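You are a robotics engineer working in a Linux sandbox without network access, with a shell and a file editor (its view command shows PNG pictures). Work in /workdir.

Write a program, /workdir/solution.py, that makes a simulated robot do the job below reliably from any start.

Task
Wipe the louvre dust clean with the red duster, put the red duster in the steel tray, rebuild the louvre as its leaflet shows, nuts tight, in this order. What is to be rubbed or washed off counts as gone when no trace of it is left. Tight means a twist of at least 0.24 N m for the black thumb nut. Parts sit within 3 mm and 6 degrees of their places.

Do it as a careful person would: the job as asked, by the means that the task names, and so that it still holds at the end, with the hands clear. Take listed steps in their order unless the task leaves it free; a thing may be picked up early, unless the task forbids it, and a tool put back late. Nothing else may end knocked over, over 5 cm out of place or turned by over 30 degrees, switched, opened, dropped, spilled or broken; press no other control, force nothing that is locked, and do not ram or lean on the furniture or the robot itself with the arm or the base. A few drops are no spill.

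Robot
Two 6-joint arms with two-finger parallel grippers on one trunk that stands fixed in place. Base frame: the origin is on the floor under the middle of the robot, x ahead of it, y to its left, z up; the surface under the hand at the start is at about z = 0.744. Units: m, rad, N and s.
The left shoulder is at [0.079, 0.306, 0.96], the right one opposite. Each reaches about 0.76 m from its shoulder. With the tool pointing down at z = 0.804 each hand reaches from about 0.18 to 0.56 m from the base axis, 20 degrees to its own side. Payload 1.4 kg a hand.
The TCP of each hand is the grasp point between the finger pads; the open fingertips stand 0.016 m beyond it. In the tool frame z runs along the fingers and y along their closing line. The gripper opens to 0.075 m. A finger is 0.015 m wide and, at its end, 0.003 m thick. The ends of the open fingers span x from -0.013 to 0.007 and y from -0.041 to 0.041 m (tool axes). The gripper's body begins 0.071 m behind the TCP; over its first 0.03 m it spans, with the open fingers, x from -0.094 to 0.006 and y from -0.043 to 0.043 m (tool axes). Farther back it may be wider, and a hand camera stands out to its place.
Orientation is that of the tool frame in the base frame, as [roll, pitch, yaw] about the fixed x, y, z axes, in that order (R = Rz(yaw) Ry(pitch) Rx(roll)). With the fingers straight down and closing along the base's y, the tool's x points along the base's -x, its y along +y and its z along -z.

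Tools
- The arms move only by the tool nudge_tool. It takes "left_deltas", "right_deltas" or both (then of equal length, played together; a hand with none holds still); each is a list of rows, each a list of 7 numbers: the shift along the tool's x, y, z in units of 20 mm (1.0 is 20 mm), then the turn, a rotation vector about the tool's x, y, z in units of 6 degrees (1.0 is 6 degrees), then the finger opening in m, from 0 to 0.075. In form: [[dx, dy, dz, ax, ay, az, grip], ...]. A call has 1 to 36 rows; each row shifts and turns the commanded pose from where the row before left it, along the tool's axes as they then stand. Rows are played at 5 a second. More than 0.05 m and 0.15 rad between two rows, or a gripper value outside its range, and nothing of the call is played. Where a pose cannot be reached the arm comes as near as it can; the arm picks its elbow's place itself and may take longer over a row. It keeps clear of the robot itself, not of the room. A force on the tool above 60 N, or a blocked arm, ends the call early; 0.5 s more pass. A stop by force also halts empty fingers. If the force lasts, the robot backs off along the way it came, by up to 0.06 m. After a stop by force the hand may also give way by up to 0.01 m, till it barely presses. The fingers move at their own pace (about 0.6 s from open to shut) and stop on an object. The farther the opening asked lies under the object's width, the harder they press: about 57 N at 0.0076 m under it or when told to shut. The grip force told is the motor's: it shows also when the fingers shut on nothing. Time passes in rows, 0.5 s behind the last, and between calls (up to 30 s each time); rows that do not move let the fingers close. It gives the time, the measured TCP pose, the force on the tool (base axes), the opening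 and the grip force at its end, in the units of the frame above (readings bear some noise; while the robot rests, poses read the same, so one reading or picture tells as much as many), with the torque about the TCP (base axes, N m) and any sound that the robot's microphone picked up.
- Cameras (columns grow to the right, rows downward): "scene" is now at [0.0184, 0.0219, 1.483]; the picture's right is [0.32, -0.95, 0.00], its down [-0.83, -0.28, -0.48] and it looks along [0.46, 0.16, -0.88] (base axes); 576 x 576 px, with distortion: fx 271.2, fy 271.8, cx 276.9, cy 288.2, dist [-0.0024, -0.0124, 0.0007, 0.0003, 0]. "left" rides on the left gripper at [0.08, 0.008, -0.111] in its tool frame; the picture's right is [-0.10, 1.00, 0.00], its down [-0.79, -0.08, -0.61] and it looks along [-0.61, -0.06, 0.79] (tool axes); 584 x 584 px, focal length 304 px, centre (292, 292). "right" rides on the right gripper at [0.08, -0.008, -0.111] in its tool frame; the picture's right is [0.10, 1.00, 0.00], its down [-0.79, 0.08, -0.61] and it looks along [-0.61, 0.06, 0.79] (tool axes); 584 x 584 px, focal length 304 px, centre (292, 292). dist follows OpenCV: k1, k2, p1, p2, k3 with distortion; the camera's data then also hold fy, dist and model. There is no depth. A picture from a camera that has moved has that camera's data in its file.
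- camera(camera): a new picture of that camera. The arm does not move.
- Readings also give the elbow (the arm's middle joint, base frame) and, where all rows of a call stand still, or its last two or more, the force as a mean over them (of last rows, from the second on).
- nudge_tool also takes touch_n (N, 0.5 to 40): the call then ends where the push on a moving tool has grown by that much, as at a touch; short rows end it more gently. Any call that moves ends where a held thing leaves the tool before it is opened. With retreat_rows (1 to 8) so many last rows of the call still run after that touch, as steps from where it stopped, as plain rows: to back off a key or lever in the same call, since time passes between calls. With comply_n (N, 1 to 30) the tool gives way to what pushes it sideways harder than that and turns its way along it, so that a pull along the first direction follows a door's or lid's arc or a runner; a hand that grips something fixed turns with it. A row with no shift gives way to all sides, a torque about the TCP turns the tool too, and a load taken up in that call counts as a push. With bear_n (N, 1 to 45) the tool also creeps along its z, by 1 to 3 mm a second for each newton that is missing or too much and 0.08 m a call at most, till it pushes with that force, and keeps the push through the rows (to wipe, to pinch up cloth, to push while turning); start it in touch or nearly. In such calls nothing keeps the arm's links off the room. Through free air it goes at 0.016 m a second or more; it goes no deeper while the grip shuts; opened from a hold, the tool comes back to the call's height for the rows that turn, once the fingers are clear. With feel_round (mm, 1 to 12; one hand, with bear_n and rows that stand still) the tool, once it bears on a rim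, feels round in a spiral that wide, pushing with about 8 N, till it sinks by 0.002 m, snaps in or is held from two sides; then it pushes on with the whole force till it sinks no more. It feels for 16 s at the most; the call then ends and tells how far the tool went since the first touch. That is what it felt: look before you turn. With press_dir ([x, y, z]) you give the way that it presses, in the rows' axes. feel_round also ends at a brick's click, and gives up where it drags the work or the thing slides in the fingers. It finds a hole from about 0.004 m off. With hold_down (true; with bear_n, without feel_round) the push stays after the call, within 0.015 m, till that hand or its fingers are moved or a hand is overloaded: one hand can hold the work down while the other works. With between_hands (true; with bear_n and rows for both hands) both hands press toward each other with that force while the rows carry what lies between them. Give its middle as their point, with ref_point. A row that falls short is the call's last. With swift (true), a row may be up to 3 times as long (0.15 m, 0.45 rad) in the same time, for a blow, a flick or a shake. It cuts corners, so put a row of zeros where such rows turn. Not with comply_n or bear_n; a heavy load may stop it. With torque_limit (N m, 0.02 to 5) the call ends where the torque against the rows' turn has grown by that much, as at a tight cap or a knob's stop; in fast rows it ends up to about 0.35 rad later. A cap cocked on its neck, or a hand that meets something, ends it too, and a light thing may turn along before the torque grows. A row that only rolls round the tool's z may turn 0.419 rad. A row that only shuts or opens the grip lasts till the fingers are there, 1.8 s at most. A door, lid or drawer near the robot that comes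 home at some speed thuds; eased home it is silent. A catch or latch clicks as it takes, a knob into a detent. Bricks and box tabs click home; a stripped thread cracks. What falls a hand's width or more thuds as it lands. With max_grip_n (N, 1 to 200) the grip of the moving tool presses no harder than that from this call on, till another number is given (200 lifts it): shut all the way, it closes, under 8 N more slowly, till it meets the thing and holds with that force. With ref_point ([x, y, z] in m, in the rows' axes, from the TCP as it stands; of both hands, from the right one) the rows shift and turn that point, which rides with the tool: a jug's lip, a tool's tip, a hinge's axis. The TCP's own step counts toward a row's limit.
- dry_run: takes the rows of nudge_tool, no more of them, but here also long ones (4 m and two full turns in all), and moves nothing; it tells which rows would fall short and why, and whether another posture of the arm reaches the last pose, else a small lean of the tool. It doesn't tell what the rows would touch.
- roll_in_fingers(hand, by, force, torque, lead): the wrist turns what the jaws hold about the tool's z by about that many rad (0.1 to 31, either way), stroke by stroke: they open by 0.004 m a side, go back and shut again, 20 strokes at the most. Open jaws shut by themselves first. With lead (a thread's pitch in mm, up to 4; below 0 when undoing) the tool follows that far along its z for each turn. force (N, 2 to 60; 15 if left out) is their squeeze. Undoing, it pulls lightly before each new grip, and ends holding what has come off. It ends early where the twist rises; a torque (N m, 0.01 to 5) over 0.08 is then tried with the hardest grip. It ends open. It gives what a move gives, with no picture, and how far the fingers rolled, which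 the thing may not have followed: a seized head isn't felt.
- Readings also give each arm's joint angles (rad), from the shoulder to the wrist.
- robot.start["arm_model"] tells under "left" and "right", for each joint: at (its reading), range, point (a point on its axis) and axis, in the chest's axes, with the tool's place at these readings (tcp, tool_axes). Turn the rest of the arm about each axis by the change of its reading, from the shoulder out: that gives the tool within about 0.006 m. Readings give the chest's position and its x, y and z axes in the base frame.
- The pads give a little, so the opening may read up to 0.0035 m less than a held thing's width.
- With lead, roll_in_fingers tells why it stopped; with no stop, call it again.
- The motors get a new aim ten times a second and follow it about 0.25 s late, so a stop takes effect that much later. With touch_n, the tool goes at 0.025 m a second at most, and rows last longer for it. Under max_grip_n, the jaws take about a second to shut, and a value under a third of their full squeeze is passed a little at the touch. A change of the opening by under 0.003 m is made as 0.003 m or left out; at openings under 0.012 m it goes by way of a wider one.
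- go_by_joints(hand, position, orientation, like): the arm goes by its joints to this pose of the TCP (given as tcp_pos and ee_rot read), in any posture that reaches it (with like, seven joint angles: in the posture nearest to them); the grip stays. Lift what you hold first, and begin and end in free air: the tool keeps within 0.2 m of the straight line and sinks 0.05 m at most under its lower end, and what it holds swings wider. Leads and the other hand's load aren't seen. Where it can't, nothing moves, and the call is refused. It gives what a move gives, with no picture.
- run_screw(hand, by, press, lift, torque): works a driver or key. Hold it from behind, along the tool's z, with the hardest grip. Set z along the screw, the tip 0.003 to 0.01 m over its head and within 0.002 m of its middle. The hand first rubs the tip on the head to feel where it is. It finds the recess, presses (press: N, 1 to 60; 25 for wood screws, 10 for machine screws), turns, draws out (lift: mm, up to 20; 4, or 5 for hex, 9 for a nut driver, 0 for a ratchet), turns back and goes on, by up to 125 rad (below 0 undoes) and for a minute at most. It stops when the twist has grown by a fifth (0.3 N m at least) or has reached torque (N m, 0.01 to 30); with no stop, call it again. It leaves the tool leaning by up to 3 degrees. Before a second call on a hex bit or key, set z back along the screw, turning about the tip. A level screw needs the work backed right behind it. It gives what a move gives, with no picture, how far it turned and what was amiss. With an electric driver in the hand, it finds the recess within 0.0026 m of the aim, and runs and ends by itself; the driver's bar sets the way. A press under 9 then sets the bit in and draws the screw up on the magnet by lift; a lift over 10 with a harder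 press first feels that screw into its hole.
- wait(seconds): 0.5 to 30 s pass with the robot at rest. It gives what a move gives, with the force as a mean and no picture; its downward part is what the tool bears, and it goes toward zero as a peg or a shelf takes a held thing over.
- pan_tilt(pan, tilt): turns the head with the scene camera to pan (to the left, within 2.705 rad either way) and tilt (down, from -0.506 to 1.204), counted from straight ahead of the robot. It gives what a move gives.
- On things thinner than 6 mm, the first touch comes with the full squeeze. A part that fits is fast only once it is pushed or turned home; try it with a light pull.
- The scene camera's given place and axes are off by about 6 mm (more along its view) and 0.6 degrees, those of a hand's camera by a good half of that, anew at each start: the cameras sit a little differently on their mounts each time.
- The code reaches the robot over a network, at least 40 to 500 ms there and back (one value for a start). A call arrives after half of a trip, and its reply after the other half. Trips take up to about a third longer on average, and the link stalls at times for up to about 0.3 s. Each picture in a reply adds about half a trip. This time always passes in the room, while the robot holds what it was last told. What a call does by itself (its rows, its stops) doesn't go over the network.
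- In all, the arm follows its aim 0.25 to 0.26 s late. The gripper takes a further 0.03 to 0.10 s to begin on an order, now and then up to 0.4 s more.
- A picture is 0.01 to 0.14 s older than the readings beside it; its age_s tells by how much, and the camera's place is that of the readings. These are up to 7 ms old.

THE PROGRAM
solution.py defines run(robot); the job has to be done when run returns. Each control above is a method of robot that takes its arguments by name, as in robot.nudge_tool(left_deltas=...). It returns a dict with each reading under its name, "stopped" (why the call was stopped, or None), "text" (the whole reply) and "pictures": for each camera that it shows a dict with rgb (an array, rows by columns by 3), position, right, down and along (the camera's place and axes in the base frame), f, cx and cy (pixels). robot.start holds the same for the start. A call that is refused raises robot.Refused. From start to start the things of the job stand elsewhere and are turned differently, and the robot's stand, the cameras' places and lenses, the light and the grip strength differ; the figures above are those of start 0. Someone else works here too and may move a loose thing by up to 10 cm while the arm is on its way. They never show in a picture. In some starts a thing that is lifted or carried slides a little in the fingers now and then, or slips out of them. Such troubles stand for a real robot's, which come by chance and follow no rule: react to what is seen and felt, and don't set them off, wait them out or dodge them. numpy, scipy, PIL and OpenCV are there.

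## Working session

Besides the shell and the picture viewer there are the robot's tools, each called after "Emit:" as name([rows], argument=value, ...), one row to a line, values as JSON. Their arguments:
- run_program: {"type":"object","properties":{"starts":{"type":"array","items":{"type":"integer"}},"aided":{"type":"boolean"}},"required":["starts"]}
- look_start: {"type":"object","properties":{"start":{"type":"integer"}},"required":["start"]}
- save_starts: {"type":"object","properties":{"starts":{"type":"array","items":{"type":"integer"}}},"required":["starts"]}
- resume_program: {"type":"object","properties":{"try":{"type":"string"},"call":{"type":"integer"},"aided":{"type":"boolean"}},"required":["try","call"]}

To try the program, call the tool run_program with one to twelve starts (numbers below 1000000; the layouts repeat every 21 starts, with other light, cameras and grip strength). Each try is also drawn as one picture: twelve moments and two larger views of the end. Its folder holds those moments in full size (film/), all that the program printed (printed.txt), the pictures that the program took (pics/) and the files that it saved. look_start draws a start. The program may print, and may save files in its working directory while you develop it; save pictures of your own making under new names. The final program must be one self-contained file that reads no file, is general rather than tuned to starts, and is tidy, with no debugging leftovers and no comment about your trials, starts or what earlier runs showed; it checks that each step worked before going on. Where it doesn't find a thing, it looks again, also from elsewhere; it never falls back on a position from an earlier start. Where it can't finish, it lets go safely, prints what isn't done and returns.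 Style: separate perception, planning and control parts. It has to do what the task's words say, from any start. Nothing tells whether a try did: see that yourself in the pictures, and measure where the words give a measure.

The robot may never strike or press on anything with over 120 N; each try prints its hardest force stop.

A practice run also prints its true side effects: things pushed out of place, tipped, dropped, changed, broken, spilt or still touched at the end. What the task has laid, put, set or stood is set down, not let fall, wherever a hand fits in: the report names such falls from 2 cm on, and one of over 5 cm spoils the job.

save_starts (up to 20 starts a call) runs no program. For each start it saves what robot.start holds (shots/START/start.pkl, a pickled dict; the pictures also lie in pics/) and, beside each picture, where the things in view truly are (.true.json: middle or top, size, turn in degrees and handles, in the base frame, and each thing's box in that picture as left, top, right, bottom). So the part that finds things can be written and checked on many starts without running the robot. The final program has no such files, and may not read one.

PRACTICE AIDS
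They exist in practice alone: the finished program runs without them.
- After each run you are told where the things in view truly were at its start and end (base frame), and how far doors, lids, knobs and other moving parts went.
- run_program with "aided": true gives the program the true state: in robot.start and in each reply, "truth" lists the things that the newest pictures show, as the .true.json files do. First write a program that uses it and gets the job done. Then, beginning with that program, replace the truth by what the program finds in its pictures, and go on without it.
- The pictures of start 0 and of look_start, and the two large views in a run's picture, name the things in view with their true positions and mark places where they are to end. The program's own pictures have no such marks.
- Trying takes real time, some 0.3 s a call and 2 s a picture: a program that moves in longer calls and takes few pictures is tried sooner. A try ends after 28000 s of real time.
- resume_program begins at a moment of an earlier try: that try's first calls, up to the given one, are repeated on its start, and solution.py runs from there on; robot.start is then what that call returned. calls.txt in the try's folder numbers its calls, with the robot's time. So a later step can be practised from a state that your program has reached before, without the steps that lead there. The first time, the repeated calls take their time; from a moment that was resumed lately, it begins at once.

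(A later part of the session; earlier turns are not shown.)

```bash
cd /workdir/dev; cat > kfit2.py <<'E'
from kfit import *
def gn(res,x,its=8):
    for it in range(its):
        r=res(x);J=np.array([(res(x+np.eye(len(x))[i]*1e-6)-r)/1e-6 for i in range(len(x))]).T
        w=1/np.sqrt(1+(r/2)**2) if it>2 else np.ones(len(r));w[-len(x):]=1
        x=x-np.linalg.lstsq(J*w[:,None],r*w,rcond=None)[0]
    return x,res(x)
for h in('left','right'):
    dd=[d for d in data if d['h']==h]
    Rm=Rot.from_matrix([d['Rt'].T@d['Rc'] for d in dd]).mean().as_matrix();pm=np.mean([d['Rt'].T@(d['pc']-d['pt']) for d in dd],0)
    for d in dd:
        d['q']=ik(h,d['pc']-d['Rc']@Rm.T@pm,d['Rc']@Rm.T) if 0 else d['q']
        d['tau']=grav(h,d['q']);d['dir']=np.sign(d['q']-np.delete(S[d['i']-1]['read'][h+'_joint angles'],2))
    for mode in('off','off+comp','off+comp+sign','off+comp+dir','off+comp+sign+dir','off+comp+sin'):
        def res(x):
            F=Rv(x[:3])@Rz(D(9));c=np.array([0.36,0.02,0.775])+x[3:6];o=[]
            for d in dd:
                dq=x[12:18].copy()
                if 'comp' in mode: dq=dq+x[18:24]*d['tau']
                if 'sign' in mode: dq=dq+x[24:30]*np.tanh(d['tau']/0.05)
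                if 'dir' in mode: dq=dq+x[30:36]*d['dir']
                if 'sin' in mode: dq=dq+x[24:30]*np.sin(d['q'])+x[30:36]*np.cos(d['q'])
                p,R=fk(h,d['q']+dq);Rc=R@Rv(x[6:9])@Rm;pc=p+R@(pm+x[9:12])
                Rt=F@d['R'];pt=F@d['t']+c
                o.append(np.r_[Rot.from_matrix(Rt@Rc.T).as_rotvec()/D(0.1),((pt+Rt@[0,0,0.137])-(pc+Rc@[0,0,0.137]))/0.0005])
            return np.r_[np.ravel(o),x[:2]/0.01,x[2]/0.01,x[3:6]/0.03,x[6:9]/0.006,x[9:12]/0.003,x[12:]/0.05]
        x,r=gn(res,np.zeros(36),6);e=r[:6*len(dd)].reshape(-1,6)
        print(h,mode,'rms deg',e[:,:3].std(0)*0.1,'mm',e[:,3:].std(0)*.5);print('    frame',np.degrees(x[:3]),x[3:6]*1000,'cam',np.degrees(x[6:9]),x[9:12]*1000,'\n    ',*np.degrees(x[12:]).reshape(-1,6))
E
time python3 kfit2.py
```

```text
left off rms deg [0.23 0.22 0.17] mm [0.83 0.85 0.52]
    frame [-0.54  1.04 -0.03] [-12.77  -4.12   1.36] cam [0.08 0.31 0.06] [ 5.95 -0.86 -7.83] 
     [ 1.14  0.12  0.47  1.95  1.41 -1.76] [0. 0. 0. 0. 0. 0.] [0. 0. 0. 0. 0. 0.] [0. 0. 0. 0. 0. 0.]
left off+comp rms deg [0.12 0.14 0.17] mm [0.74 0.78 0.47]
    frame [-0.25  1.39  0.03] [-13.64  -2.17  -3.79] cam [0.04 0.14 0.06] [ 6.42 -0.7  -4.25] 
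     [ 1.03  0.02  0.58  1.97  1.33 -1.82] [ 0.    0.04 -0.02  0.69  1.61  0.25] [0. 0. 0. 0. 0. 0.] [0. 0. 0. 0. 0. 0.]
left off+comp+sign rms deg [0.11 0.14 0.17] mm [0.68 0.79 0.47]
    frame [-0.25  1.4   0.07] [-13.53  -2.04  -4.28] cam [0.04 0.13 0.06] [ 6.46 -0.69 -4.19] 
     [ 1.    0.05  0.39  1.89  1.32 -1.82] [-0.    0.03 -0.05  0.55  1.58 -0.06] [-0.    0.05  0.39  0.11  0.01 -0.02] [0. 0. 0. 0. 0. 0.]
left off+comp+dir rms deg [0.1  0.14 0.13] mm [0.48 0.52 0.42]
    frame [-0.18  1.45  0.08] [-12.91  -2.74  -4.4 ] cam [0.06 0.12 0.06] [ 6.11 -0.9  -4.73] 
     [ 1.04  0.45  0.12  1.98  1.35 -1.79] [-0.    0.03  0.03  0.65  1.57 -0.98] [-0.  0.  0. -0. -0. -0.] [-0.14 -0.05 -0.04 -0.   -0.06 -0.04]
left off+comp+sign+dir rms deg [0.09 0.14 0.13] mm [0.45 0.5  0.42]
    frame [-0.18  1.46  0.09] [-12.83  -2.64  -4.7 ] cam [0.06 0.11 0.06] [ 6.09 -0.91 -4.76] 
     [ 1.02  0.26  0.16  1.91  1.33 -1.8 ] [ 0.    0.02 -0.    0.51  1.28 -0.09] [ 0.    0.26  0.16  0.1   0.05 -0.1 ] [-0.14 -0.05 -0.03 -0.   -0.06 -0.04]
left off+comp+sin rms deg [0.12 0.12 0.16] mm [0.72 0.68 0.45]
    frame [-0.28  1.4   0.03] [-13.55  -2.63  -2.34] cam [0.05 0.11 0.06] [ 6.26 -0.7  -5.05] 
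     [ 1.06 -0.21  0.87  1.44  2.15 -1.94] [-0.    0.06 -0.12  0.7   1.1  -2.17] [-0.22 -0.31  0.02  0.39 -0.86 -0.01] [0.15 0.2  0.18 0.66 0.47 0.2 ]
right off rms deg [0.09 0.14 0.22] mm [0.7  1.2  0.54]
    frame [ 0.76 -0.09  0.17] [24.33  1.27  0.82] cam [-0.01  0.29 -0.16] [ 1.27  4.32 -5.46] 
     [-1.09 -0.3  -0.2  -4.39 -2.7  -2.35] [0. 0. 0. 0. 0. 0.] [0. 0. 0. 0. 0. 0.] [0. 0. 0. 0. 0. 0.]
right off+comp rms deg [0.09 0.12 0.21] mm [0.7  1.14 0.48]
    frame [0.45 0.24 0.13] [22.95 -0.57 -2.19] cam [-0.03  0.23 -0.16] [ 1.45  4.24 -4.26] 
     [-1.14 -0.32  0.63 -4.26 -2.7  -2.4 ] [-0.    0.02 -0.16  0.43  0.95 -2.94] [0. 0. 0. 0. 0. 0.] [0. 0. 0. 0. 0. 0.]
right off+comp+sign rms deg [0.08 0.11 0.21] mm [0.71 1.14 0.49]
    frame [0.5  0.19 0.13] [23.2  -0.45 -1.38] cam [-0.03  0.24 -0.16] [ 1.45  4.24 -4.41] 
     [-1.16 -0.18  0.32 -4.19 -2.72 -2.43] [-0.    0.02 -0.17  0.46  0.5  -0.03] [ 0.   -0.18  0.32 -0.05  0.07 -0.31] [0. 0. 0. 0. 0. 0.]
right off+comp+dir rms deg [0.08 0.11 0.19] mm [0.57 1.05 0.49]
    frame [0.42 0.27 0.15] [23.02 -0.11 -2.14] cam [-0.02  0.23 -0.16] [ 1.35  4.34 -4.97] 
     [-1.11 -0.05  0.28 -4.27 -2.69 -2.39] [ 0.    0.01 -0.12  0.37  0.83 -2.95] [ 0. -0.  0. -0.  0.  0.] [-0.08 -0.01 -0.02 -0.01 -0.04 -0.08]
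right off+comp+sign+dir rms deg [0.07 0.1  0.19] mm [0.58 1.05 0.5 ]
    frame [0.48 0.21 0.16] [23.29  0.06 -1.2 ] cam [-0.02  0.25 -0.16] [ 1.33  4.37 -5.16] 
     [-1.12 -0.06  0.16 -4.1  -2.7  -2.42] [ 0.    0.01 -0.13  0.43  0.45 -0.05] [ 0.   -0.06  0.16 -0.18  0.05 -0.29] [-0.08 -0.01 -0.03 -0.02 -0.03 -0.08]
right off+comp+sin rms deg [0.09 0.11 0.19] mm [0.71 0.99 0.37]
    frame [0.49 0.19 0.09] [23.13 -1.01 -0.49] cam [-0.03  0.26 -0.16] [ 1.36  4.3  -4.89] 
     [ 0.47  1.05  0.32 -4.24 -2.78 -2.29] [-0.   -0.06 -0.17  0.38  0.75 -2.44] [-1.21  0.11  0.42 -0.06  0.08 -0.13] [-1.2  -0.94  0.2   0.19  0.03 -0.11]
real	0m12.869s
user	0m14.774s
sys	0m0.100s
```

```bash
cd /workdir/dev; python3 - <<'E'
from snaps import *
S=load('004')
def z(i,x0,y0,x1,y1,sc):
    im=S[i]['pic']['rgb'][y0:y1,x0:x1];im=(255*(im/255.)**0.55).astype(np.uint8);o=cv2.resize(im,None,fx=sc,fy=sc,interpolation=cv2.INTER_CUBIC)
    for x in range((x0//20+1)*20,x1,20): cv2.line(o,(int((x-x0+.5)*sc),0),(int((x-x0+.5)*sc),8),(255,0,0));cv2.putText(o,str(x),(int((x-x0)*sc)-10,20),0,0.35,(255,0,0))
    for y in range((y0//20+1)*20,y1,20): cv2.line(o,(0,int((y-y0+.5)*sc)),(8,int((y-y0+.5)*sc)),(255,0,0));cv2.putText(o,str(y),(10,int((y-y0)*sc)+5),0,0.35,(255,0,0))
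    return o
sheet([z(87,60,230,540,450,3.5),z(90,60,230,540,450,3.5)],'a',1)
E
```

```text
(no output)
```

View /workdir/v/a.png

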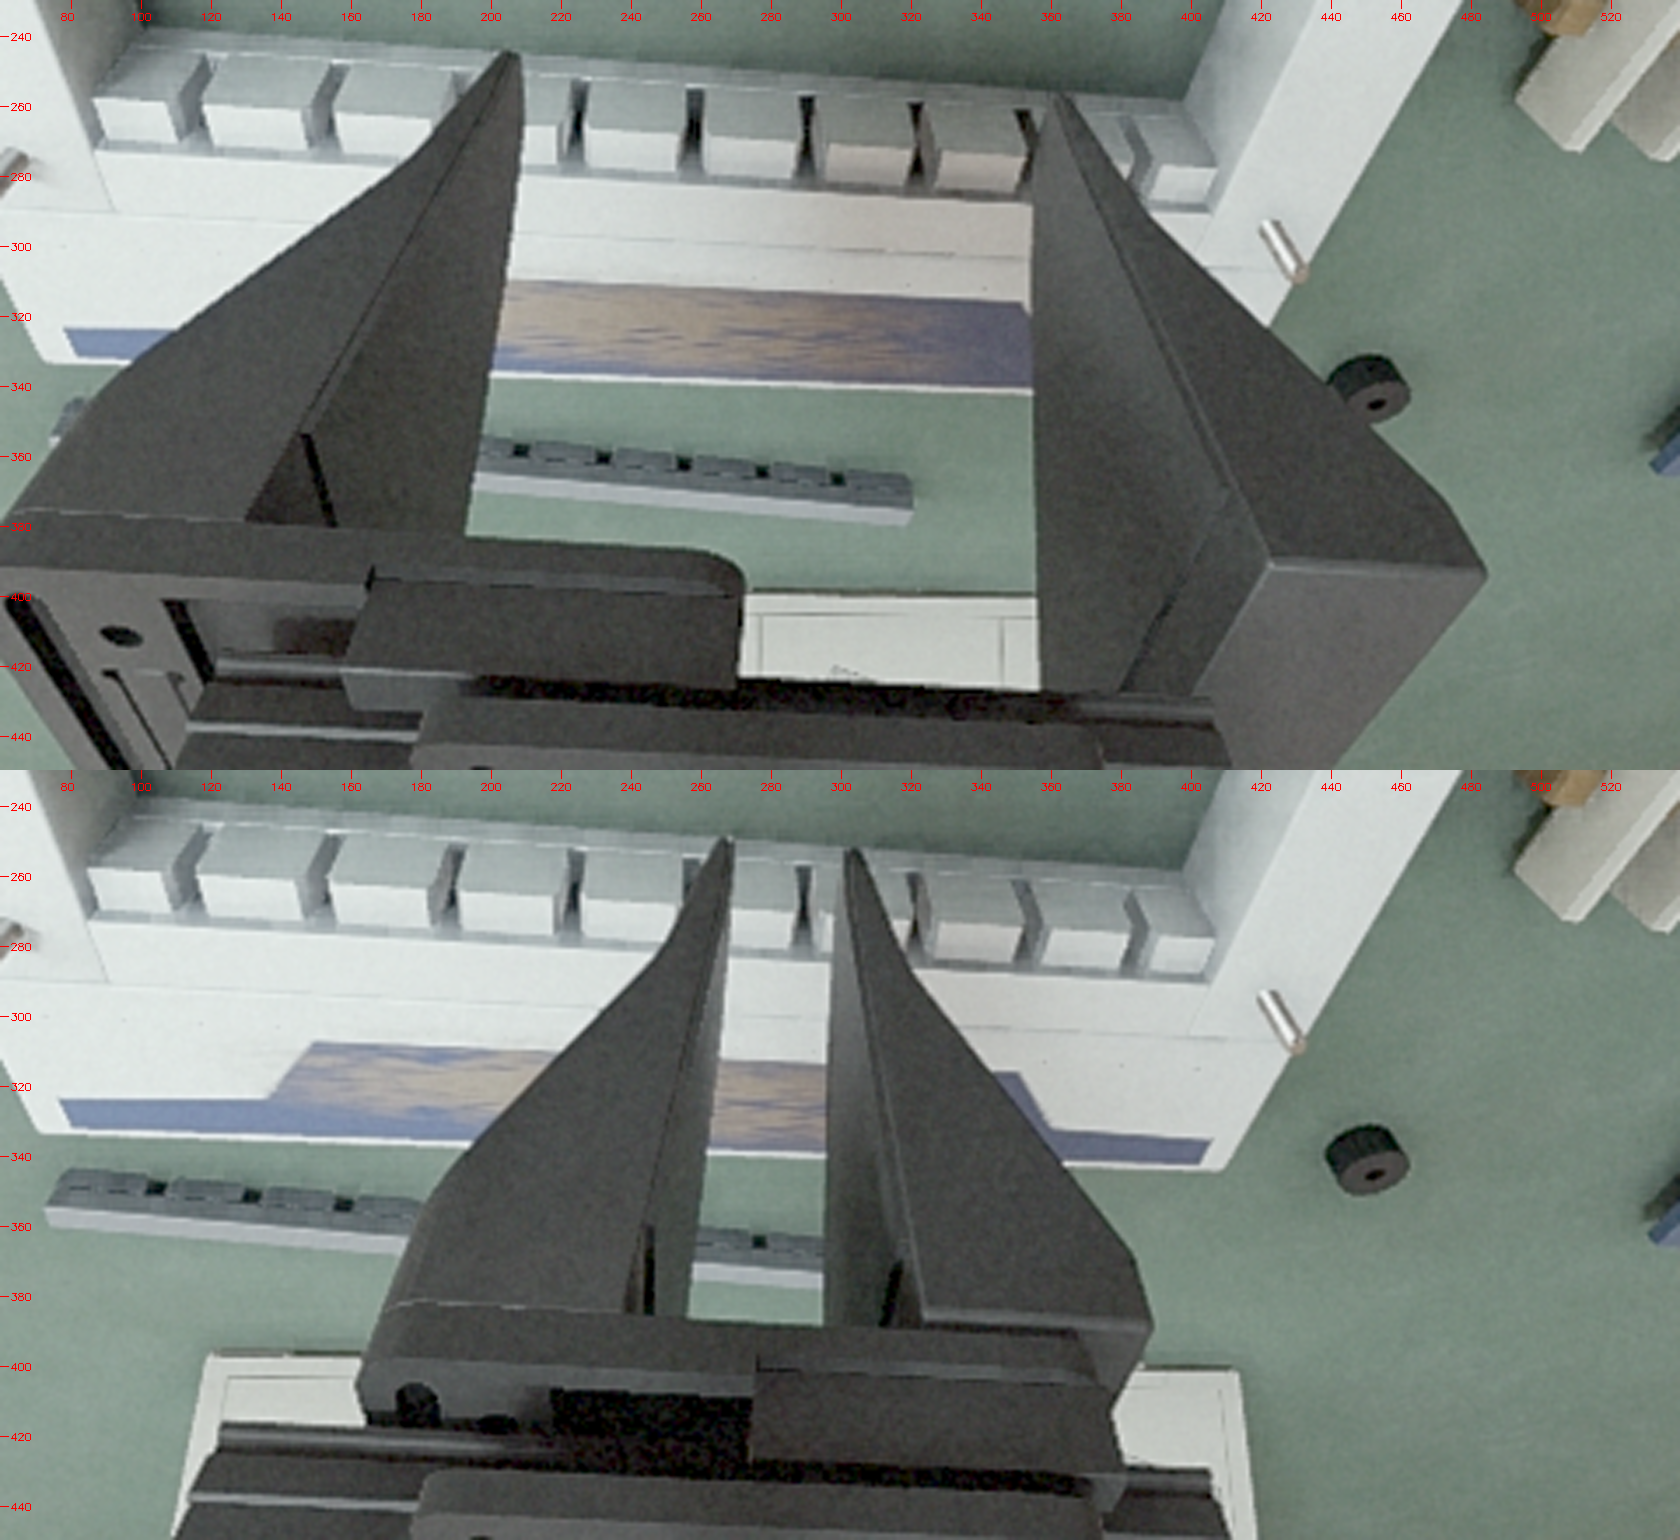

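```bash
cd /workdir/dev; cat > fing.py <<'E'
from ba1 import *
S=load('004')
def mount(h,read,p):
    Rt=Rot.from_euler('xyz',read[h+'_ee_rot']).as_matrix()
    return Rot.from_matrix(Rt.T@np.c_[p['right'],p['down'],p['along']]).as_matrix(),Rt.T@(p['position']-read[h+'_tcp_pos'])
R,t=mount('right',S[87]['read'],S[87]['pic'])
A={-1:[(511,52),(410,160),(110,380),(10,513),(523,75),(521,170),(467,532)],1:[(1060,92),(1150,215),(1445,500),(1487,575),(1048,105),(1033,200),(1038,600)]}
B={-1:[(725,68),(662,182),(448,402),(385,535),(733,90),(729,180),(688,547)],1:[(852,78),(915,205),(1133,485),(1153,555),(845,90),(832,175),(823,555)]}
px=lambda a:np.array([60,230])+(np.array(a)+.5)/3.5-.5
for s in(-1,1):
    for a,b in zip(A[s],B[s]):
        r=least_squares(lambda X:np.r_[proj(X[None]+[0,s*.0375,0],R,t)[0]-px(a),proj(X[None]+[0,s*.0075,0],R,t)[0]-px(b)],np.zeros(3));print(s,r.x*1000,r.fun)
E
python3 fing.py
```

```text
-1 [ 3.27 -6.74 21.41] [ 0.03 -0.35 -0.03  0.36]
-1 [  3.15 -12.55  -6.36] [-0.02  0.27  0.02 -0.27]
-1 [  3.75 -27.97 -44.03] [ 0.   -0.07 -0.    0.07]
-1 [  1.67 -29.88 -57.06] [ 0.   -0.02 -0.    0.02]
-1 [-0.56 -5.43 21.9 ] [ 0.03 -0.41 -0.04  0.41]
-1 [-12.1   -5.02  15.16] [ 0.07 -0.94 -0.08  0.95]
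-1 [-46.56  -6.51 -22.79] [-0.02  0.27  0.02 -0.27]
1 [ 4.45 -3.71 20.56] [-0.05  0.57  0.05 -0.57]
1 [ 1.89  3.8  -4.52] [-0.1   1.25  0.1  -1.24]
1 [  3.75  20.43 -48.19] [-0.05  0.74  0.05 -0.72]
1 [  4.28  20.03 -56.33] [-0.    0.03  0.   -0.03]
1 [ 1.02 -4.26 22.67] [-0.03  0.35  0.03 -0.34]
1 [-10.08  -5.1   15.41] [ 0.1  -1.25 -0.1   1.24]
1 [-45.79  -3.07 -26.01] [ 0.27 -4.65 -0.27  4.59]
```

```bash
cd /workdir/dev; cat > fing2.py <<'E'
from ba1 import *
S=load('004')
def mount(h,read,p):
    Rt=Rot.from_euler('xyz',read[h+'_ee_rot']).as_matrix()
    return Rot.from_matrix(Rt.T@np.c_[p['right'],p['down'],p['along']]).as_matrix(),Rt.T@(p['position']-read[h+'_tcp_pos'])
# one finger, y from its inner face: inner base, inner knee, inner tip, tip, outer tip, knee 1, knee 2, base
V0=np.array([[-44,0,-29],[-10,0,10],[1,0,17],[5,0.3,16.5],[5,2,15.5],[4,8,-10],[5,24,-50],[5,25,-60.]])
NS=[14,5,1,2,12,16,3]
def samples(V,w):
    P=[];T=[]
    for s in(-1,1):
        X=(V/1000+[0,w/2,0])*[1,s,1]
        for a,b,n in zip(X[:-1],X[1:],NS):
            k=(np.arange(n)+1)/(n+1);P.append(a+k[:,None]*(b-a));T.append(np.tile(s*(b-a)/np.linalg.norm(b-a),(n,1)))
    return np.vstack(P),np.vstack(T),None
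data=[]
for h,idx in(('left',range(37,41)),('right',range(87,91))):
    R,t=mount(h,S[idx[0]]['read'],S[idx[0]]['pic']);data.append(dict(h=h,R0=R,t0=t,ims=[(gray(S[i]['pic']['rgb']),S[i]['read'][h+'_gripper_width']) for i in idx],rgb=S[idx[0]]['pic']['rgb']))
for s in range(20):
    d=pickle.load(open(f'../shots/{s}/start.pkl','rb'))
    for h in('left','right'):
        R,t=mount(h,d,d['pictures'][h]);data.append(dict(h=h,R0=R,t0=t,ims=[(gray(d['pictures'][h]['rgb']),0.075)],rgb=d['pictures'][h]['rgb']))
mask=np.zeros((584,584),bool);V=V0.copy();W=np.diag([1/0.005**2]*3+[1/0.004**2]*3)
for d in data: d['R'],d['t']=d['R0'],d['t0']
for rnd,r in enumerate((20,20,14,10,6,4,3,3,3,3,3,3)):
    H=np.eye(V.size)*0.3;b=0.3*(V-V0).ravel();keep=[]
    for d in data:
        E=[];J=[];A=[]
        for im,w in d['ims']:
            P,T,_=samples(V,w);m,n,ok,_=measure(np.sqrt(im)*16,mask,P,T,d['R'],d['t'],r);E.append(((proj(P,d['R'],d['t'])-m)*n).sum(1)[ok]);j,gX=jac(P[ok],d['R'],d['t'],n[ok]);J.append(j)
            dP=np.array([samples(V+np.eye(V.size)[k].reshape(V.shape)*0.1,w)[0]-P for k in range(V.size)])*10;A.append(np.einsum('knj,nj->nk',dP[:,ok],gX))
        e=np.concatenate(E);J=np.vstack(J);A=np.vstack(A);w=1/(max(r/4,0.5)**2+e*e);dd=np.r_[Rot.from_matrix(d['R']@d['R0'].T).as_rotvec(),d['t']-d['t0']]
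        Q=np.linalg.inv(J.T@(J*w[:,None])+W);B=A.T@(J*w[:,None]);gj=J.T@(w*e)+W@dd;H+=A.T@(A*w[:,None])-B@Q@B.T;b+=A.T@(w*e)-B@Q@gj;keep.append((Q,B,gj));d['in']=(abs(e)<0.7).mean();d['dd']=dd
    x=-np.linalg.solve(H,b) if rnd>3 else np.zeros(V.size);V=V+x.reshape(V.shape)
    for d,(Q,B,gj) in zip(data,keep):
        y=-Q@(gj+B.T@x);d['R']=Rv(y[:3])@d['R'];d['t']=d['t']+y[3:]
print(V);print([round(float(d['in']),2) for d in data])
for h in('left','right'):
    dd=np.array([d['dd'] for d in data if d['h']==h])*([57.3]*3+[1000]*3);print(h,dd[0],dd[16],'mean',dd.mean(0),'sd',dd.std(0),'max',abs(dd).max(0))
sheet([draw(d['rgb'],samples(V,0.075)[0],d['R'],d['t'],2)[440:860,100:1070] for d in data[:4]],'a',2)
E
time python3 fing2.py
```

```text
[[-45.37   1.83 -27.7 ]
 [-12.62  -0.11   9.49]
 [ -2.1    0.26  18.81]
 [  5.12   0.46  15.91]
 [  4.85   2.72  16.68]
 [  4.77   7.55 -10.09]
 [  4.83  25.08 -52.15]
 [  7.71  22.54 -55.71]]
[0.92, 0.95, 0.93, 0.99, 0.98, 0.98, 0.94, 0.98, 0.99, 0.99, 0.93, 0.98, 0.98, 0.99, 0.98, 0.97, 0.96, 0.97, 0.98, 0.98, 0.99, 0.96, 0.98, 0.96, 0.98, 0.99, 0.98, 0.96, 0.98, 0.97, 0.96, 1.0, 0.96, 0.99, 0.96, 0.98, 0.94, 0.97, 0.99, 0.99, 0.97, 0.99]
left [-0.12  0.16 -0.06  4.8  -1.43 -4.08] [-0.02  0.23  0.08  4.63 -0.96 -4.05] mean [-0.06  0.02  0.05  0.89 -0.39 -1.04] sd [0.19 0.2  0.11 2.56 1.48 2.73] max [0.49 0.41 0.23 4.8  3.31 5.46]
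right [-0.19  0.12  0.15  0.75  4.88 -3.87] [-0.18  0.21  0.1   0.51  4.58 -4.58] mean [ 0.02 -0.02 -0.04 -0.12  1.79 -0.23] sd [0.17 0.14 0.14 2.42 1.71 3.3 ] max [0.31 0.3  0.37 5.17 4.88 8.24]
real	0m3.746s
user	0m3.706s
sys	0m0.209s
```

View /workdir/v/a.png

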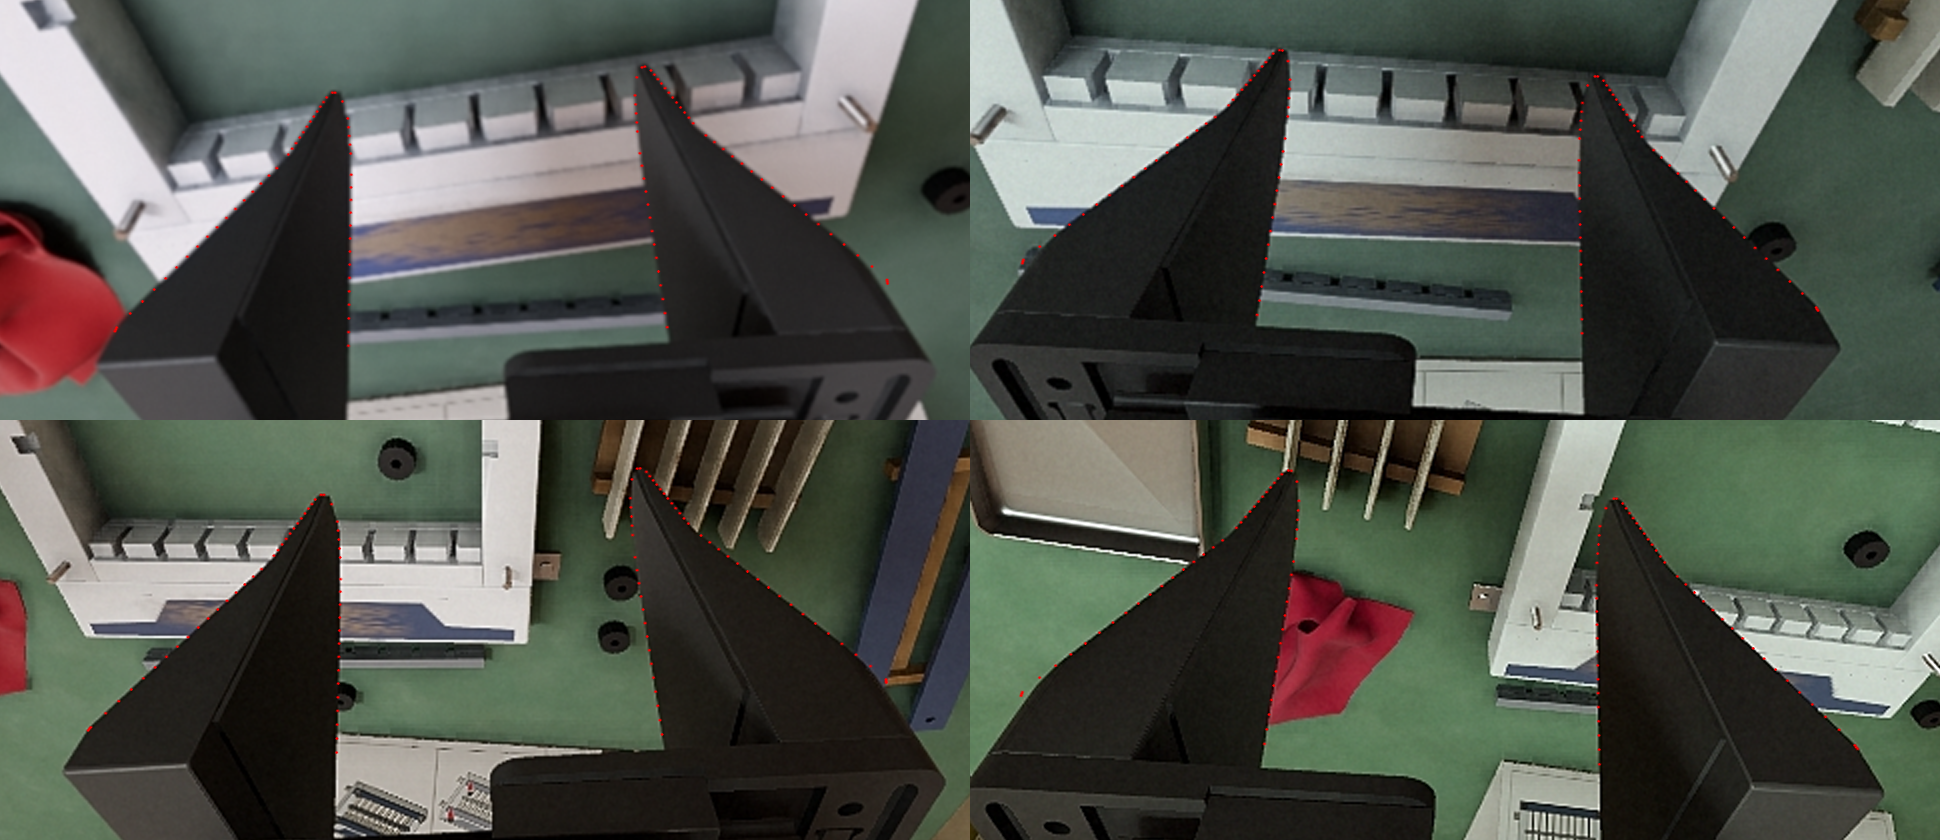

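```bash
cd /workdir
cat > dev/e3.py <<'E'
def run(robot):
    import io,contextlib
    log=[];out=open('log.txt','w')
    b=B(robot);rng=np.random.default_rng(0)
    d=[t for t in robot.start['truth'] if t['name']=='louvre dust'][0]
    yaw=D(d['yaw']+90); F=Rz(yaw); c=np.array(d['centre'])+F@[-0.135,0,0]
    with contextlib.redirect_stdout(out):
        def mv(h,p,R,tag='',**kw):
            r=b.move(h,p,R,**kw);log.append(dict(h=h,p=np.array(p),R=R,tag=tag,r={k:v for k,v in r.items() if k not in('truth','pictures')}));return r
        mv('right',[0.2,-0.4,0.95],DOWN)
        for h,p0 in(('left',np.array([0.38,0.2,0.86])),('right',np.array([0.33,-0.35,0.88]))):
            mv(h,p0,DOWN);q0=ik(h,p0,DOWN);q=q0.copy()
            for k in range(45):
                s=[0.06,0.02,0.008,0.008,0.003][k%5];q=(q0 if k%5==0 else q)+rng.normal(size=6)*s
                mv(h,*fk(h,q),'rand')
                if k%15==0: r=robot.wait(seconds=1.5);log.append(dict(h=h,p=b.cmd[h][0],R=b.cmd[h][1],tag='wait',r={k:v for k,v in r.items() if k not in('truth','pictures')}))
        h='left';p=c+F@[0.0,0.15,0.06];R=F@DOWN
        for kw in(dict(touch_n=3),dict(touch_n=6),dict(touch_n=1.5)):
            p1=c+F@[0.03,0.15,0.06]
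            mv(h,p1,R,g=0.0,frm='read');r=mv(h,p1-[0,0,0.07],R,step=0.004,**kw);print(r['text'][:60],r['stopped'],r['left_tcp_pos'])
            for k in range(2):
                r=robot.nudge_tool(left_deltas=[[0,0,0,0,0,0,0]]*3);b.last=r;print('still',r['left_tcp_pos'],r['left_wrist_force'])
            for k in range(3):
                r=robot.nudge_tool(left_deltas=[[0,0,-0.25,0,0,0,0]]);b.last=r;print('up5',r['left_tcp_pos'],r['left_wrist_force'])
        mv(h,p1-[0,0,0.03],R,frm='read')
        r=robot.nudge_tool(left_deltas=[[0,0,0,0,0,0,0]]*12,bear_n=5);print(r['text'])
        r=robot.nudge_tool(left_deltas=[[-0.2,0,0,0,0,0,0]]*6,bear_n=5);print(r['left_tcp_pos'],r['left_wrist_force'],r['t'])
        for k in range(3):
            r=robot.nudge_tool(left_deltas=[[0,0,-0.25,0,0,0,0]]);b.last=r;print('up5',r['left_tcp_pos'],r['left_wrist_force'])
    pickle.dump(log,open('log.pkl','wb'));out.close()
E
cat dev/kin.py dev/base0.py dev/e3.py > solution.py
```

```text
(no output)
```

Emit:
run_program(starts=[0], aided=true)

```text
start 0: the program ran to its end; ended at 125 s after 126 calls; force stops 0; side effects: none; picture: runs/005_start0/film.png
truly, at the start (base frame, m): red duster middle [0.542, -0.106, 0.755], its own corners [[0.494, 0.003, 0.748], [0.482, -0.106, 0.744], [0.627, -0.159, 0.745], [0.552, -0.115, 0.749]], 45% lying open; louvre dust middle [0.522, 0.227, 0.78], turned -97.0 degrees; steel tray top [0.347, -0.193, 0.748], turned -98.0 degrees; washed vane middle [0.418, 0.567, 0.765], turned -102.0 degrees; washed vane middle [0.413, 0.541, 0.765], turned -102.0 degrees; washed vane middle [0.408, 0.516, 0.765], turned -102.0 degrees; washed vane middle [0.402, 0.49, 0.765], turned -102.0 degrees; washed vane middle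 [0.397, 0.465, 0.765], turned -102.0 degrees; washed vane middle [0.319, 0.019, 0.765], turned -104.0 degrees; washed vane middle [0.313, -0.006, 0.765], turned -104.0 degrees; washed vane middle [0.307, -0.032, 0.765], turned -104.0 degrees; washed vane middle [0.3, -0.057, 0.765], turned -104.0 degrees; tie bar middle [0.592, 0.211, 0.752], turned -95.0 degrees; trim strip middle [0.558, 0.709, 0.759], turned 4.0 degrees; trim strip middle [0.562, 0.649, 0.759], turned 4.0 degrees; black thumb nut middle [0.422, 0.317, 0.75], turned 9.0 degrees
truly, at the end (base frame, m): red duster middle [0.542, -0.106, 0.755], its own corners [[0.494, 0.003, 0.748], [0.482, -0.106, 0.744], [0.627, -0.159, 0.745], [0.552, -0.115, 0.749]], 45% lying open; louvre dust middle [0.522, 0.227, 0.78], turned -97.0 degrees; steel tray top [0.347, -0.193, 0.748], turned -98.0 degrees; washed vane middle [0.418, 0.567, 0.765], turned -102.0 degrees; washed vane middle [0.413, 0.541, 0.765], turned -102.0 degrees; washed vane middle [0.408, 0.516, 0.765], turned -102.0 degrees; washed vane middle [0.402, 0.49, 0.765], turned -102.0 degrees; washed vane middle [0.397, 0.465, 0.765], turned -102.0 degrees; washed vane middle [0.319, 0.019, 0.765], turned -104.0 degrees; washed vane middle [0.313, -0.006, 0.765], turned -104.0 degrees; washed vane middle [0.307, -0.032, 0.765], turned -104.0 degrees; washed vane middle [0.3, -0.057, 0.765], turned -104.0 degrees; tie bar middle [0.592, 0.211, 0.752], turned -95.0 degrees; trim strip middle [0.558, 0.709, 0.759], turned 4.0 degrees; trim strip middle [0.562, 0.649, 0.759], turned 4.0 degrees; black thumb nut middle [0.422, 0.317, 0.75], turned 9.0 degrees
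```

```bash
cd /workdir/dev; tail -n +96 ../runs/005_start0/log.txt | grep -v '^right\|^chest\|^head' | cut -c1-250; python3 - <<'E'
from kin import *
import pickle
np.set_printoptions(precision=1,suppress=True,linewidth=200)
L=pickle.load(open('../runs/005_start0/log.pkl','rb'))
import matplotlib;matplotlib.use('Agg');import matplotlib.pyplot as plt
fig,ax=plt.subplots(4,6,figsize=(18,10))
for hi,h in enumerate(('left','right')):
    l=[x for x in L if x['h']==h and x['tag'] in('rand','wait')]
    qc=np.array([ik(h,x['p'],x['R']) for x in l]);q=np.array([np.delete(x['r'][h+'_joint angles'],2) for x in l])
    for j in range(6):
        ax[2*hi,j].plot((qc[1:,j]-q[:-1,j])*1000,(qc[1:,j]-q[1:,j])*1000,'.');ax[2*hi,j].set_xlim(-60,60);ax[2*hi,j].grid()
        ax[2*hi+1,j].plot((qc[1:,j]-q[:-1,j])*1000,(q[1:,j]-q[:-1,j])*1000,'.');ax[2*hi+1,j].set_xlim(-40,40);ax[2*hi+1,j].set_ylim(-30,30);ax[2*hi+1,j].grid()
plt.tight_layout();plt.savefig('../v/a.png',dpi=80)
E
```

```text
t: 96.3
left_tcp_pos: [0.4368, 0.3892, 0.7965]
left_ee_rot:  stopped in row 14 (left hand): the force on the tool changed by as much as was asked; the commanded pose now lies on the row's line, as far along as the tool got [0.4368, 0.3892, 0.7965]
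still [0.4361, 0.3886, 0.7967] [-0.9, -0.7, 1.0]
still [0.4361, 0.3886, 0.7967] [-0.5, -0.1, -0.5]
up5 [0.4339, 0.388, 0.7972] [0.2, -0.7, -0.7]
up5 [0.4325, 0.3875, 0.7999] [-1.7, 0.1, -1.2]
up5 [0.4315, 0.3884, 0.8026] [-0.5, 0.6, -1.3]
left 1 t 101.8 err [1.  0.  3.6] [ 0.1 -0.6 -0.1] F [0.4, 0.2, -1.5] None [] real 0.44
left 18 t 106.1 err [ 4.8  1.4 26. ] [ 0.2 -1.2 -0.1] F [-0.5, 0.2, -0.4] stopped in row 18 (left hand): the force on the tool changed by as much as was asked; the commanded pose now lies on the row's line, as far along as the tool got [] real 2.46
t: 106.1
left_tcp_pos: [0.4409, 0.3901, 0.796]
left_ee_rot:  stopped in row 18 (left hand): the force on the tool changed by as much as was asked; the commanded pose now lies on the row's line, as far along as the tool got [0.4409, 0.3901, 0.796]
still [0.4411, 0.3896, 0.7959] [0.9, 0.3, 1.5]
still [0.4411, 0.3896, 0.7959] [1.6, 0.8, 1.0]
up5 [0.4402, 0.3898, 0.7962] [-2.4, 0.1, 0.3]
up5 [0.4361, 0.3885, 0.798] [1.0, 0.6, -1.5]
up5 [0.4362, 0.3885, 0.8028] [-0.2, 0.6, -0.8]
left 1 t 111.5 err [ 0.1 -0.9  2.4] [ 0.  -0.5 -0.1] F [-1.6, 0.3, -1.5] None [] real 0.51
left 18 t 112.6 err [ 0.2 -0.2 72.3] [ 0.1 -0.7 -0.1] F [-2.9, -0.4, 0.0] stopped in row 3 (left hand): the force on the tool changed by as much as was asked; the commanded pose now lies on the row's line, as far along as the tool got [] real 0.67
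t: 112.6
left_tcp_pos: [0.4363, 0.3885, 0.8423]
left_ee_rot: stopped in row 3 (left hand): the force on the tool changed by as much as was asked; the commanded pose now lies on the row's line, as far along as the tool got [0.4363, 0.3885, 0.8423]
still [0.4379, 0.3886, 0.8425] [-1.9, 0.4, 0.5]
still [0.4379, 0.3886, 0.8425] [-1.1, -0.7, -0.1]
up5 [0.4378, 0.3889, 0.8446] [-1.8, -0.4, -0.5]
up5 [0.4374, 0.3884, 0.8469] [-2.6, -0.5, -1.2]
up5 [0.4372, 0.3882, 0.8497] [2.6, -0.2, -0.8]
left 1 t 118.1 err [ 5.3  0.7 13.7] [ 0.3 -1.7 -0.1] F [-1.3, 0.2, 0.7] None [] real 0.48
t: 121.0
left_tcp_pos: [0.4415, 0.3895, 0.7952]
left_ee_rot: [3.134, 0.025, 3.018]
left_wrist_force: [0.7, -0.6, 4.0]
left_mean force: [-0.62, 0.12, 2.6]
left_moment: [0.01, 0.04, 0.01]
left_gripper_width: 0.0
left_gripper_force: 43.6
left_joint angles: [-0.195, 0.763, 0.0, 1.518, 0.836, 1.571, -0.319]
left_elbow: [0.2589, 0.339, 1.1512]
left joints allow a turn about the tool's z of: [1.745, -2.443]
[0.4435, 0.3883, 0.7948] [-6.9, 0.0, 5.0] 122.8
up5 [0.4435, 0.3884, 0.7953] [-6.0, 0.3, 2.8]
up5 [0.4575, 0.3895, 0.7957] [-3.2, 0.4, 0.9]
up5 [0.4603, 0.39, 0.7975] [-3.1, -0.7, 0.4]Traceback (most recent call last):
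  File "<stdin>", line 5, in <module>
ModuleNotFoundError: No module named 'matplotlib'
```

View /workdir/v/a.png

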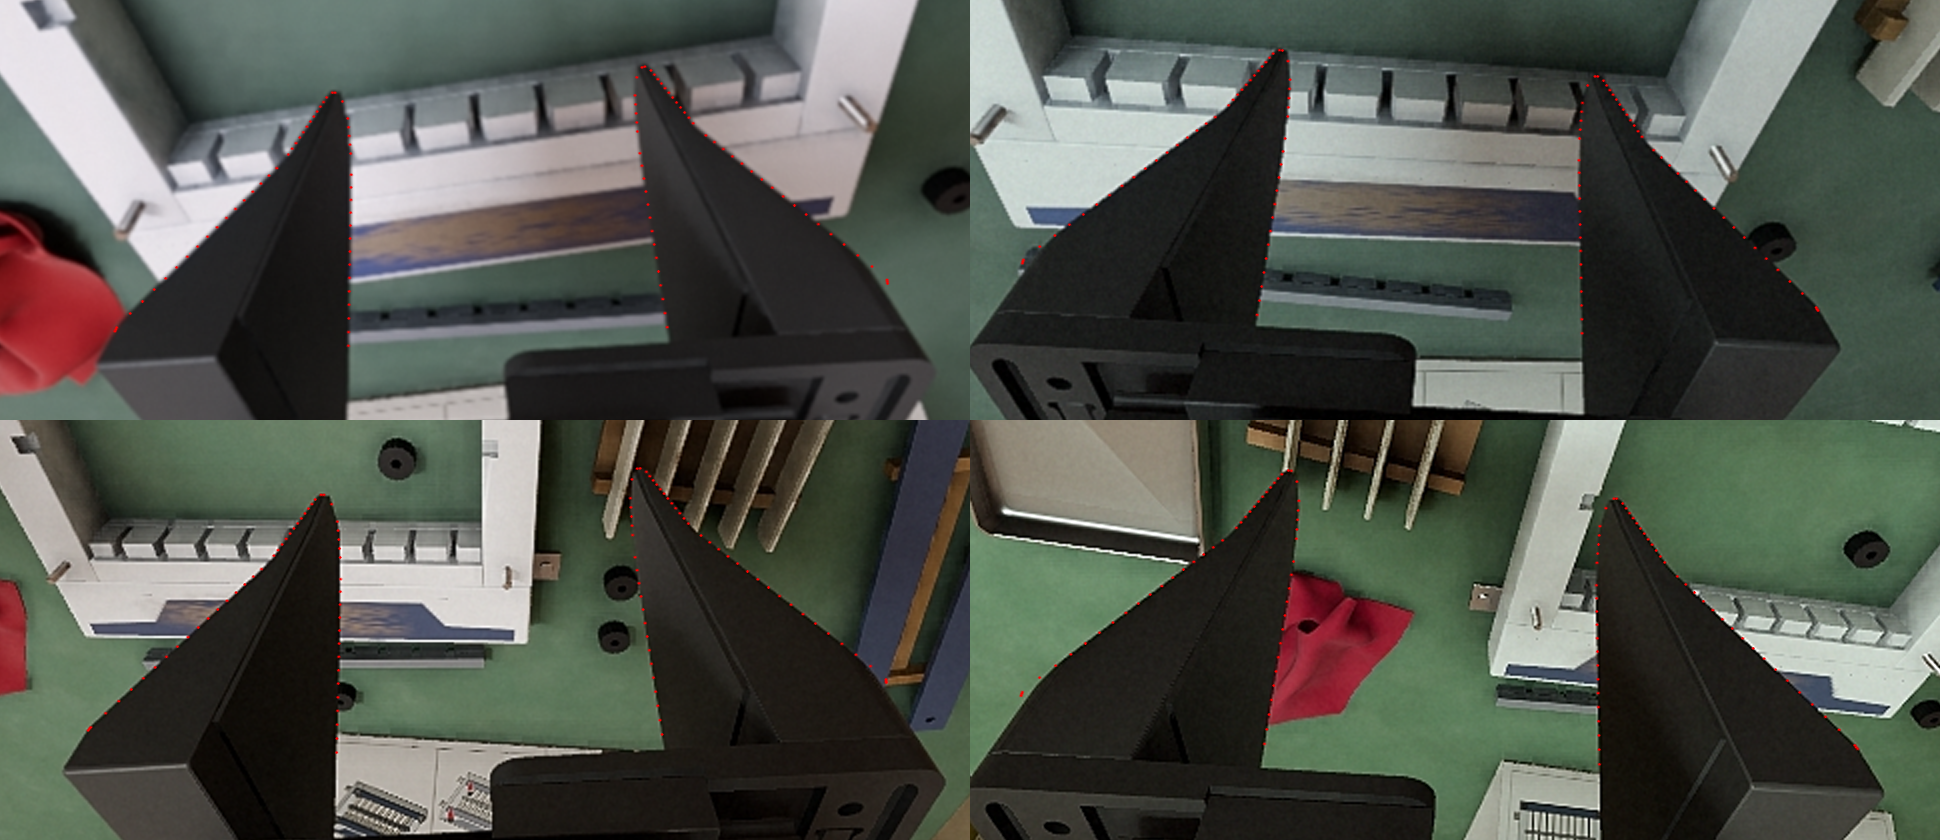

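```bash
cd /workdir/dev; cat >> snaps.py <<'E'
def scatter(x,y,xl,yl,w=300,h=200,t=''):
    o=np.full((h,w,3),255,np.uint8);f=lambda a,b:(int((a+xl)/2/xl*w),int((yl-b)/2/yl*h))
    for g in np.arange(-100,100,10): cv2.line(o,f(g,-yl),f(g,yl),(220,220,220) if g else (0,0,0));cv2.line(o,f(-xl,g),f(xl,g),(220,220,220) if g else (0,0,0))
    for a,b in zip(np.clip(x,-xl*.98,xl*.98),y): cv2.circle(o,f(a,b),2,(200,0,0),-1)
    cv2.putText(o,t,(3,12),0,0.4,(0,0,255));cv2.rectangle(o,(0,0),(w-1,h-1),(0,0,255));return o
E
python3 - <<'E'
from kin import *
from snaps import *
np.set_printoptions(precision=1,suppress=True,linewidth=200)
L=pickle.load(open('../runs/005_start0/log.pkl','rb'));ims=[]
for hi,h in enumerate(('left','right')):
    l=[x for x in L if x['h']==h and x['tag'] in('rand','wait')]
    qc=np.array([ik(h,x['p'],x['R']) for x in l]);q=np.array([np.delete(x['r'][h+'_joint angles'],2) for x in l])
    ims+=[scatter((qc[1:,j]-q[:-1,j])*1000,(qc[1:,j]-q[1:,j])*1000,50,25,t=f'{h}{j+1} left over vs asked') for j in range(6)]
    for i in range(1,len(l)):
        if l[i]['tag']=='wait': print((q[i]-q[i-1])*1000,(qc[i]-q[i])*1000)
sheet(ims,'a',6)
E
```

```text
[0. 1. 0. 0. 0. 0.] [-0.3 13.5 -5.7  2.6 -4.3 -0.2]
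[ 2.  0.  1. -2.  0.  0.] [-4.1  8.9 -3.1  1.2  0.8 11. ]
[0. 0. 0. 0. 0. 0.] [ -6.2 -13.1   4.7   7.3 -10.4  -0.7]
[0. 0. 0. 0. 2. 2.] [  4.4  12.9 -11.5  -3.5  -2.7   2.8]
[-2.  1.  0.  0.  0.  0.] [-6.4 13.3  5.3 -5.  -7.3 -8.1]
[0. 2. 0. 0. 0. 0.] [  1.2 -10.1  -2.9   0.7  -5.2 -10.6]
```

View /workdir/v/a.png

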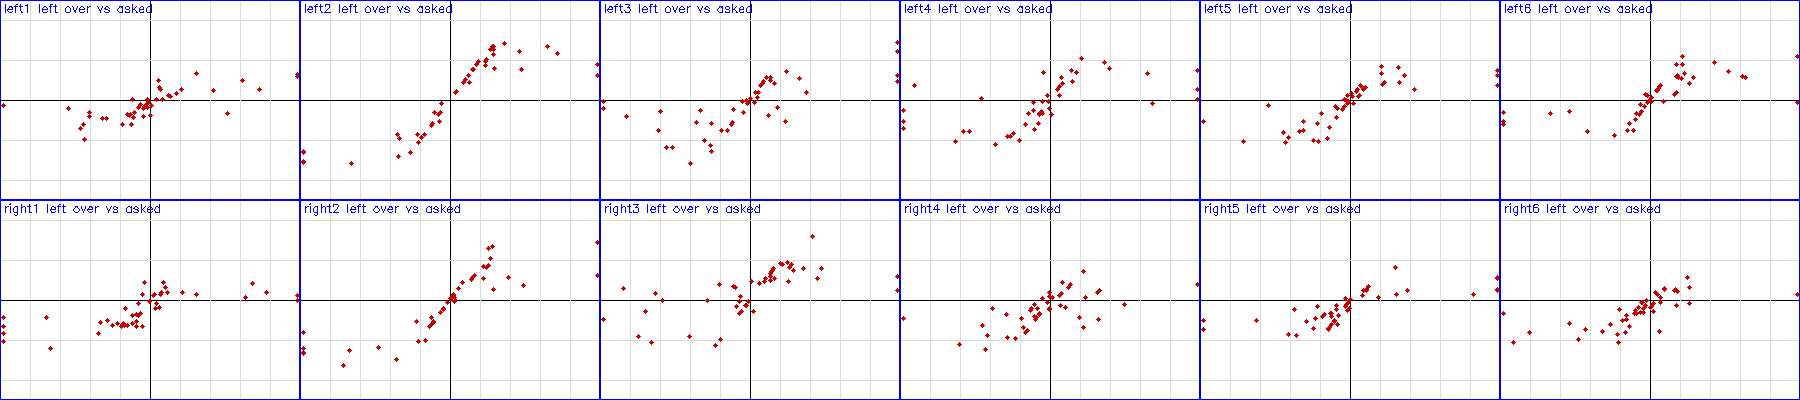

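```bash
cd /workdir; cat > dev/e4.py <<'E'
def run(robot):
    import io,contextlib
    log=[];out=open('log.txt','w')
    b=B(robot)
    with contextlib.redirect_stdout(out):
        def mv(h,p,R,tag='',**kw):
            r=b.move(h,p,R,**kw);log.append(dict(h=h,p=np.array(p),R=R,tag=tag,r={k:v for k,v in r.items() if k not in('truth','pictures')}));return r
        h='left';p0=np.array([0.40,0.2,0.88])
        mv('right',[0.2,-0.4,0.95],DOWN)
        mv(h,p0,DOWN);q0=ik(h,p0,DOWN);sg=np.array([1,1,1,-1,1,1])
        for rep in range(2):
            for k in list(range(0,30))+list(range(30,0,-1)):
                mv(h,*fk(h,q0+sg*k*0.002),'stair')
        for k in range(10): mv(h,*fk(h,q0),'stair')
        # decaying dither
        rng=np.random.default_rng(0)
        for k in range(24):
            q=q0+rng.normal(size=6)*0.03;mv(h,*fk(h,q),'pre')
            amp=[np.linspace(0.022,0.004,8),np.linspace(0.022,0.004,14),np.repeat(np.linspace(0.02,0.004,8),2)][k%3]
            s=(-1.)**np.arange(len(amp)) if k%3<2 else (-1.)**(np.arange(len(amp))//2)
            rows=[];c=b.cmd[h]
            for a in list(amp*s)+[0]:
                n=fk(h,q+a*np.array([.6,1,1,-1,1,1]));rows+=b.rows(*c,*n,0.075);c=n
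            b.last=r=robot.nudge_tool(left_deltas=rows);log.append(dict(h=h,p=c[0],R=c[1],tag=f'dith{k%3}',r={k:v for k,v in r.items() if k not in('truth','pictures')}))
    pickle.dump(log,open('log.pkl','wb'));out.close()
E
cat dev/kin.py dev/base0.py dev/e4.py > solution.py
```

```text
(no output)
```

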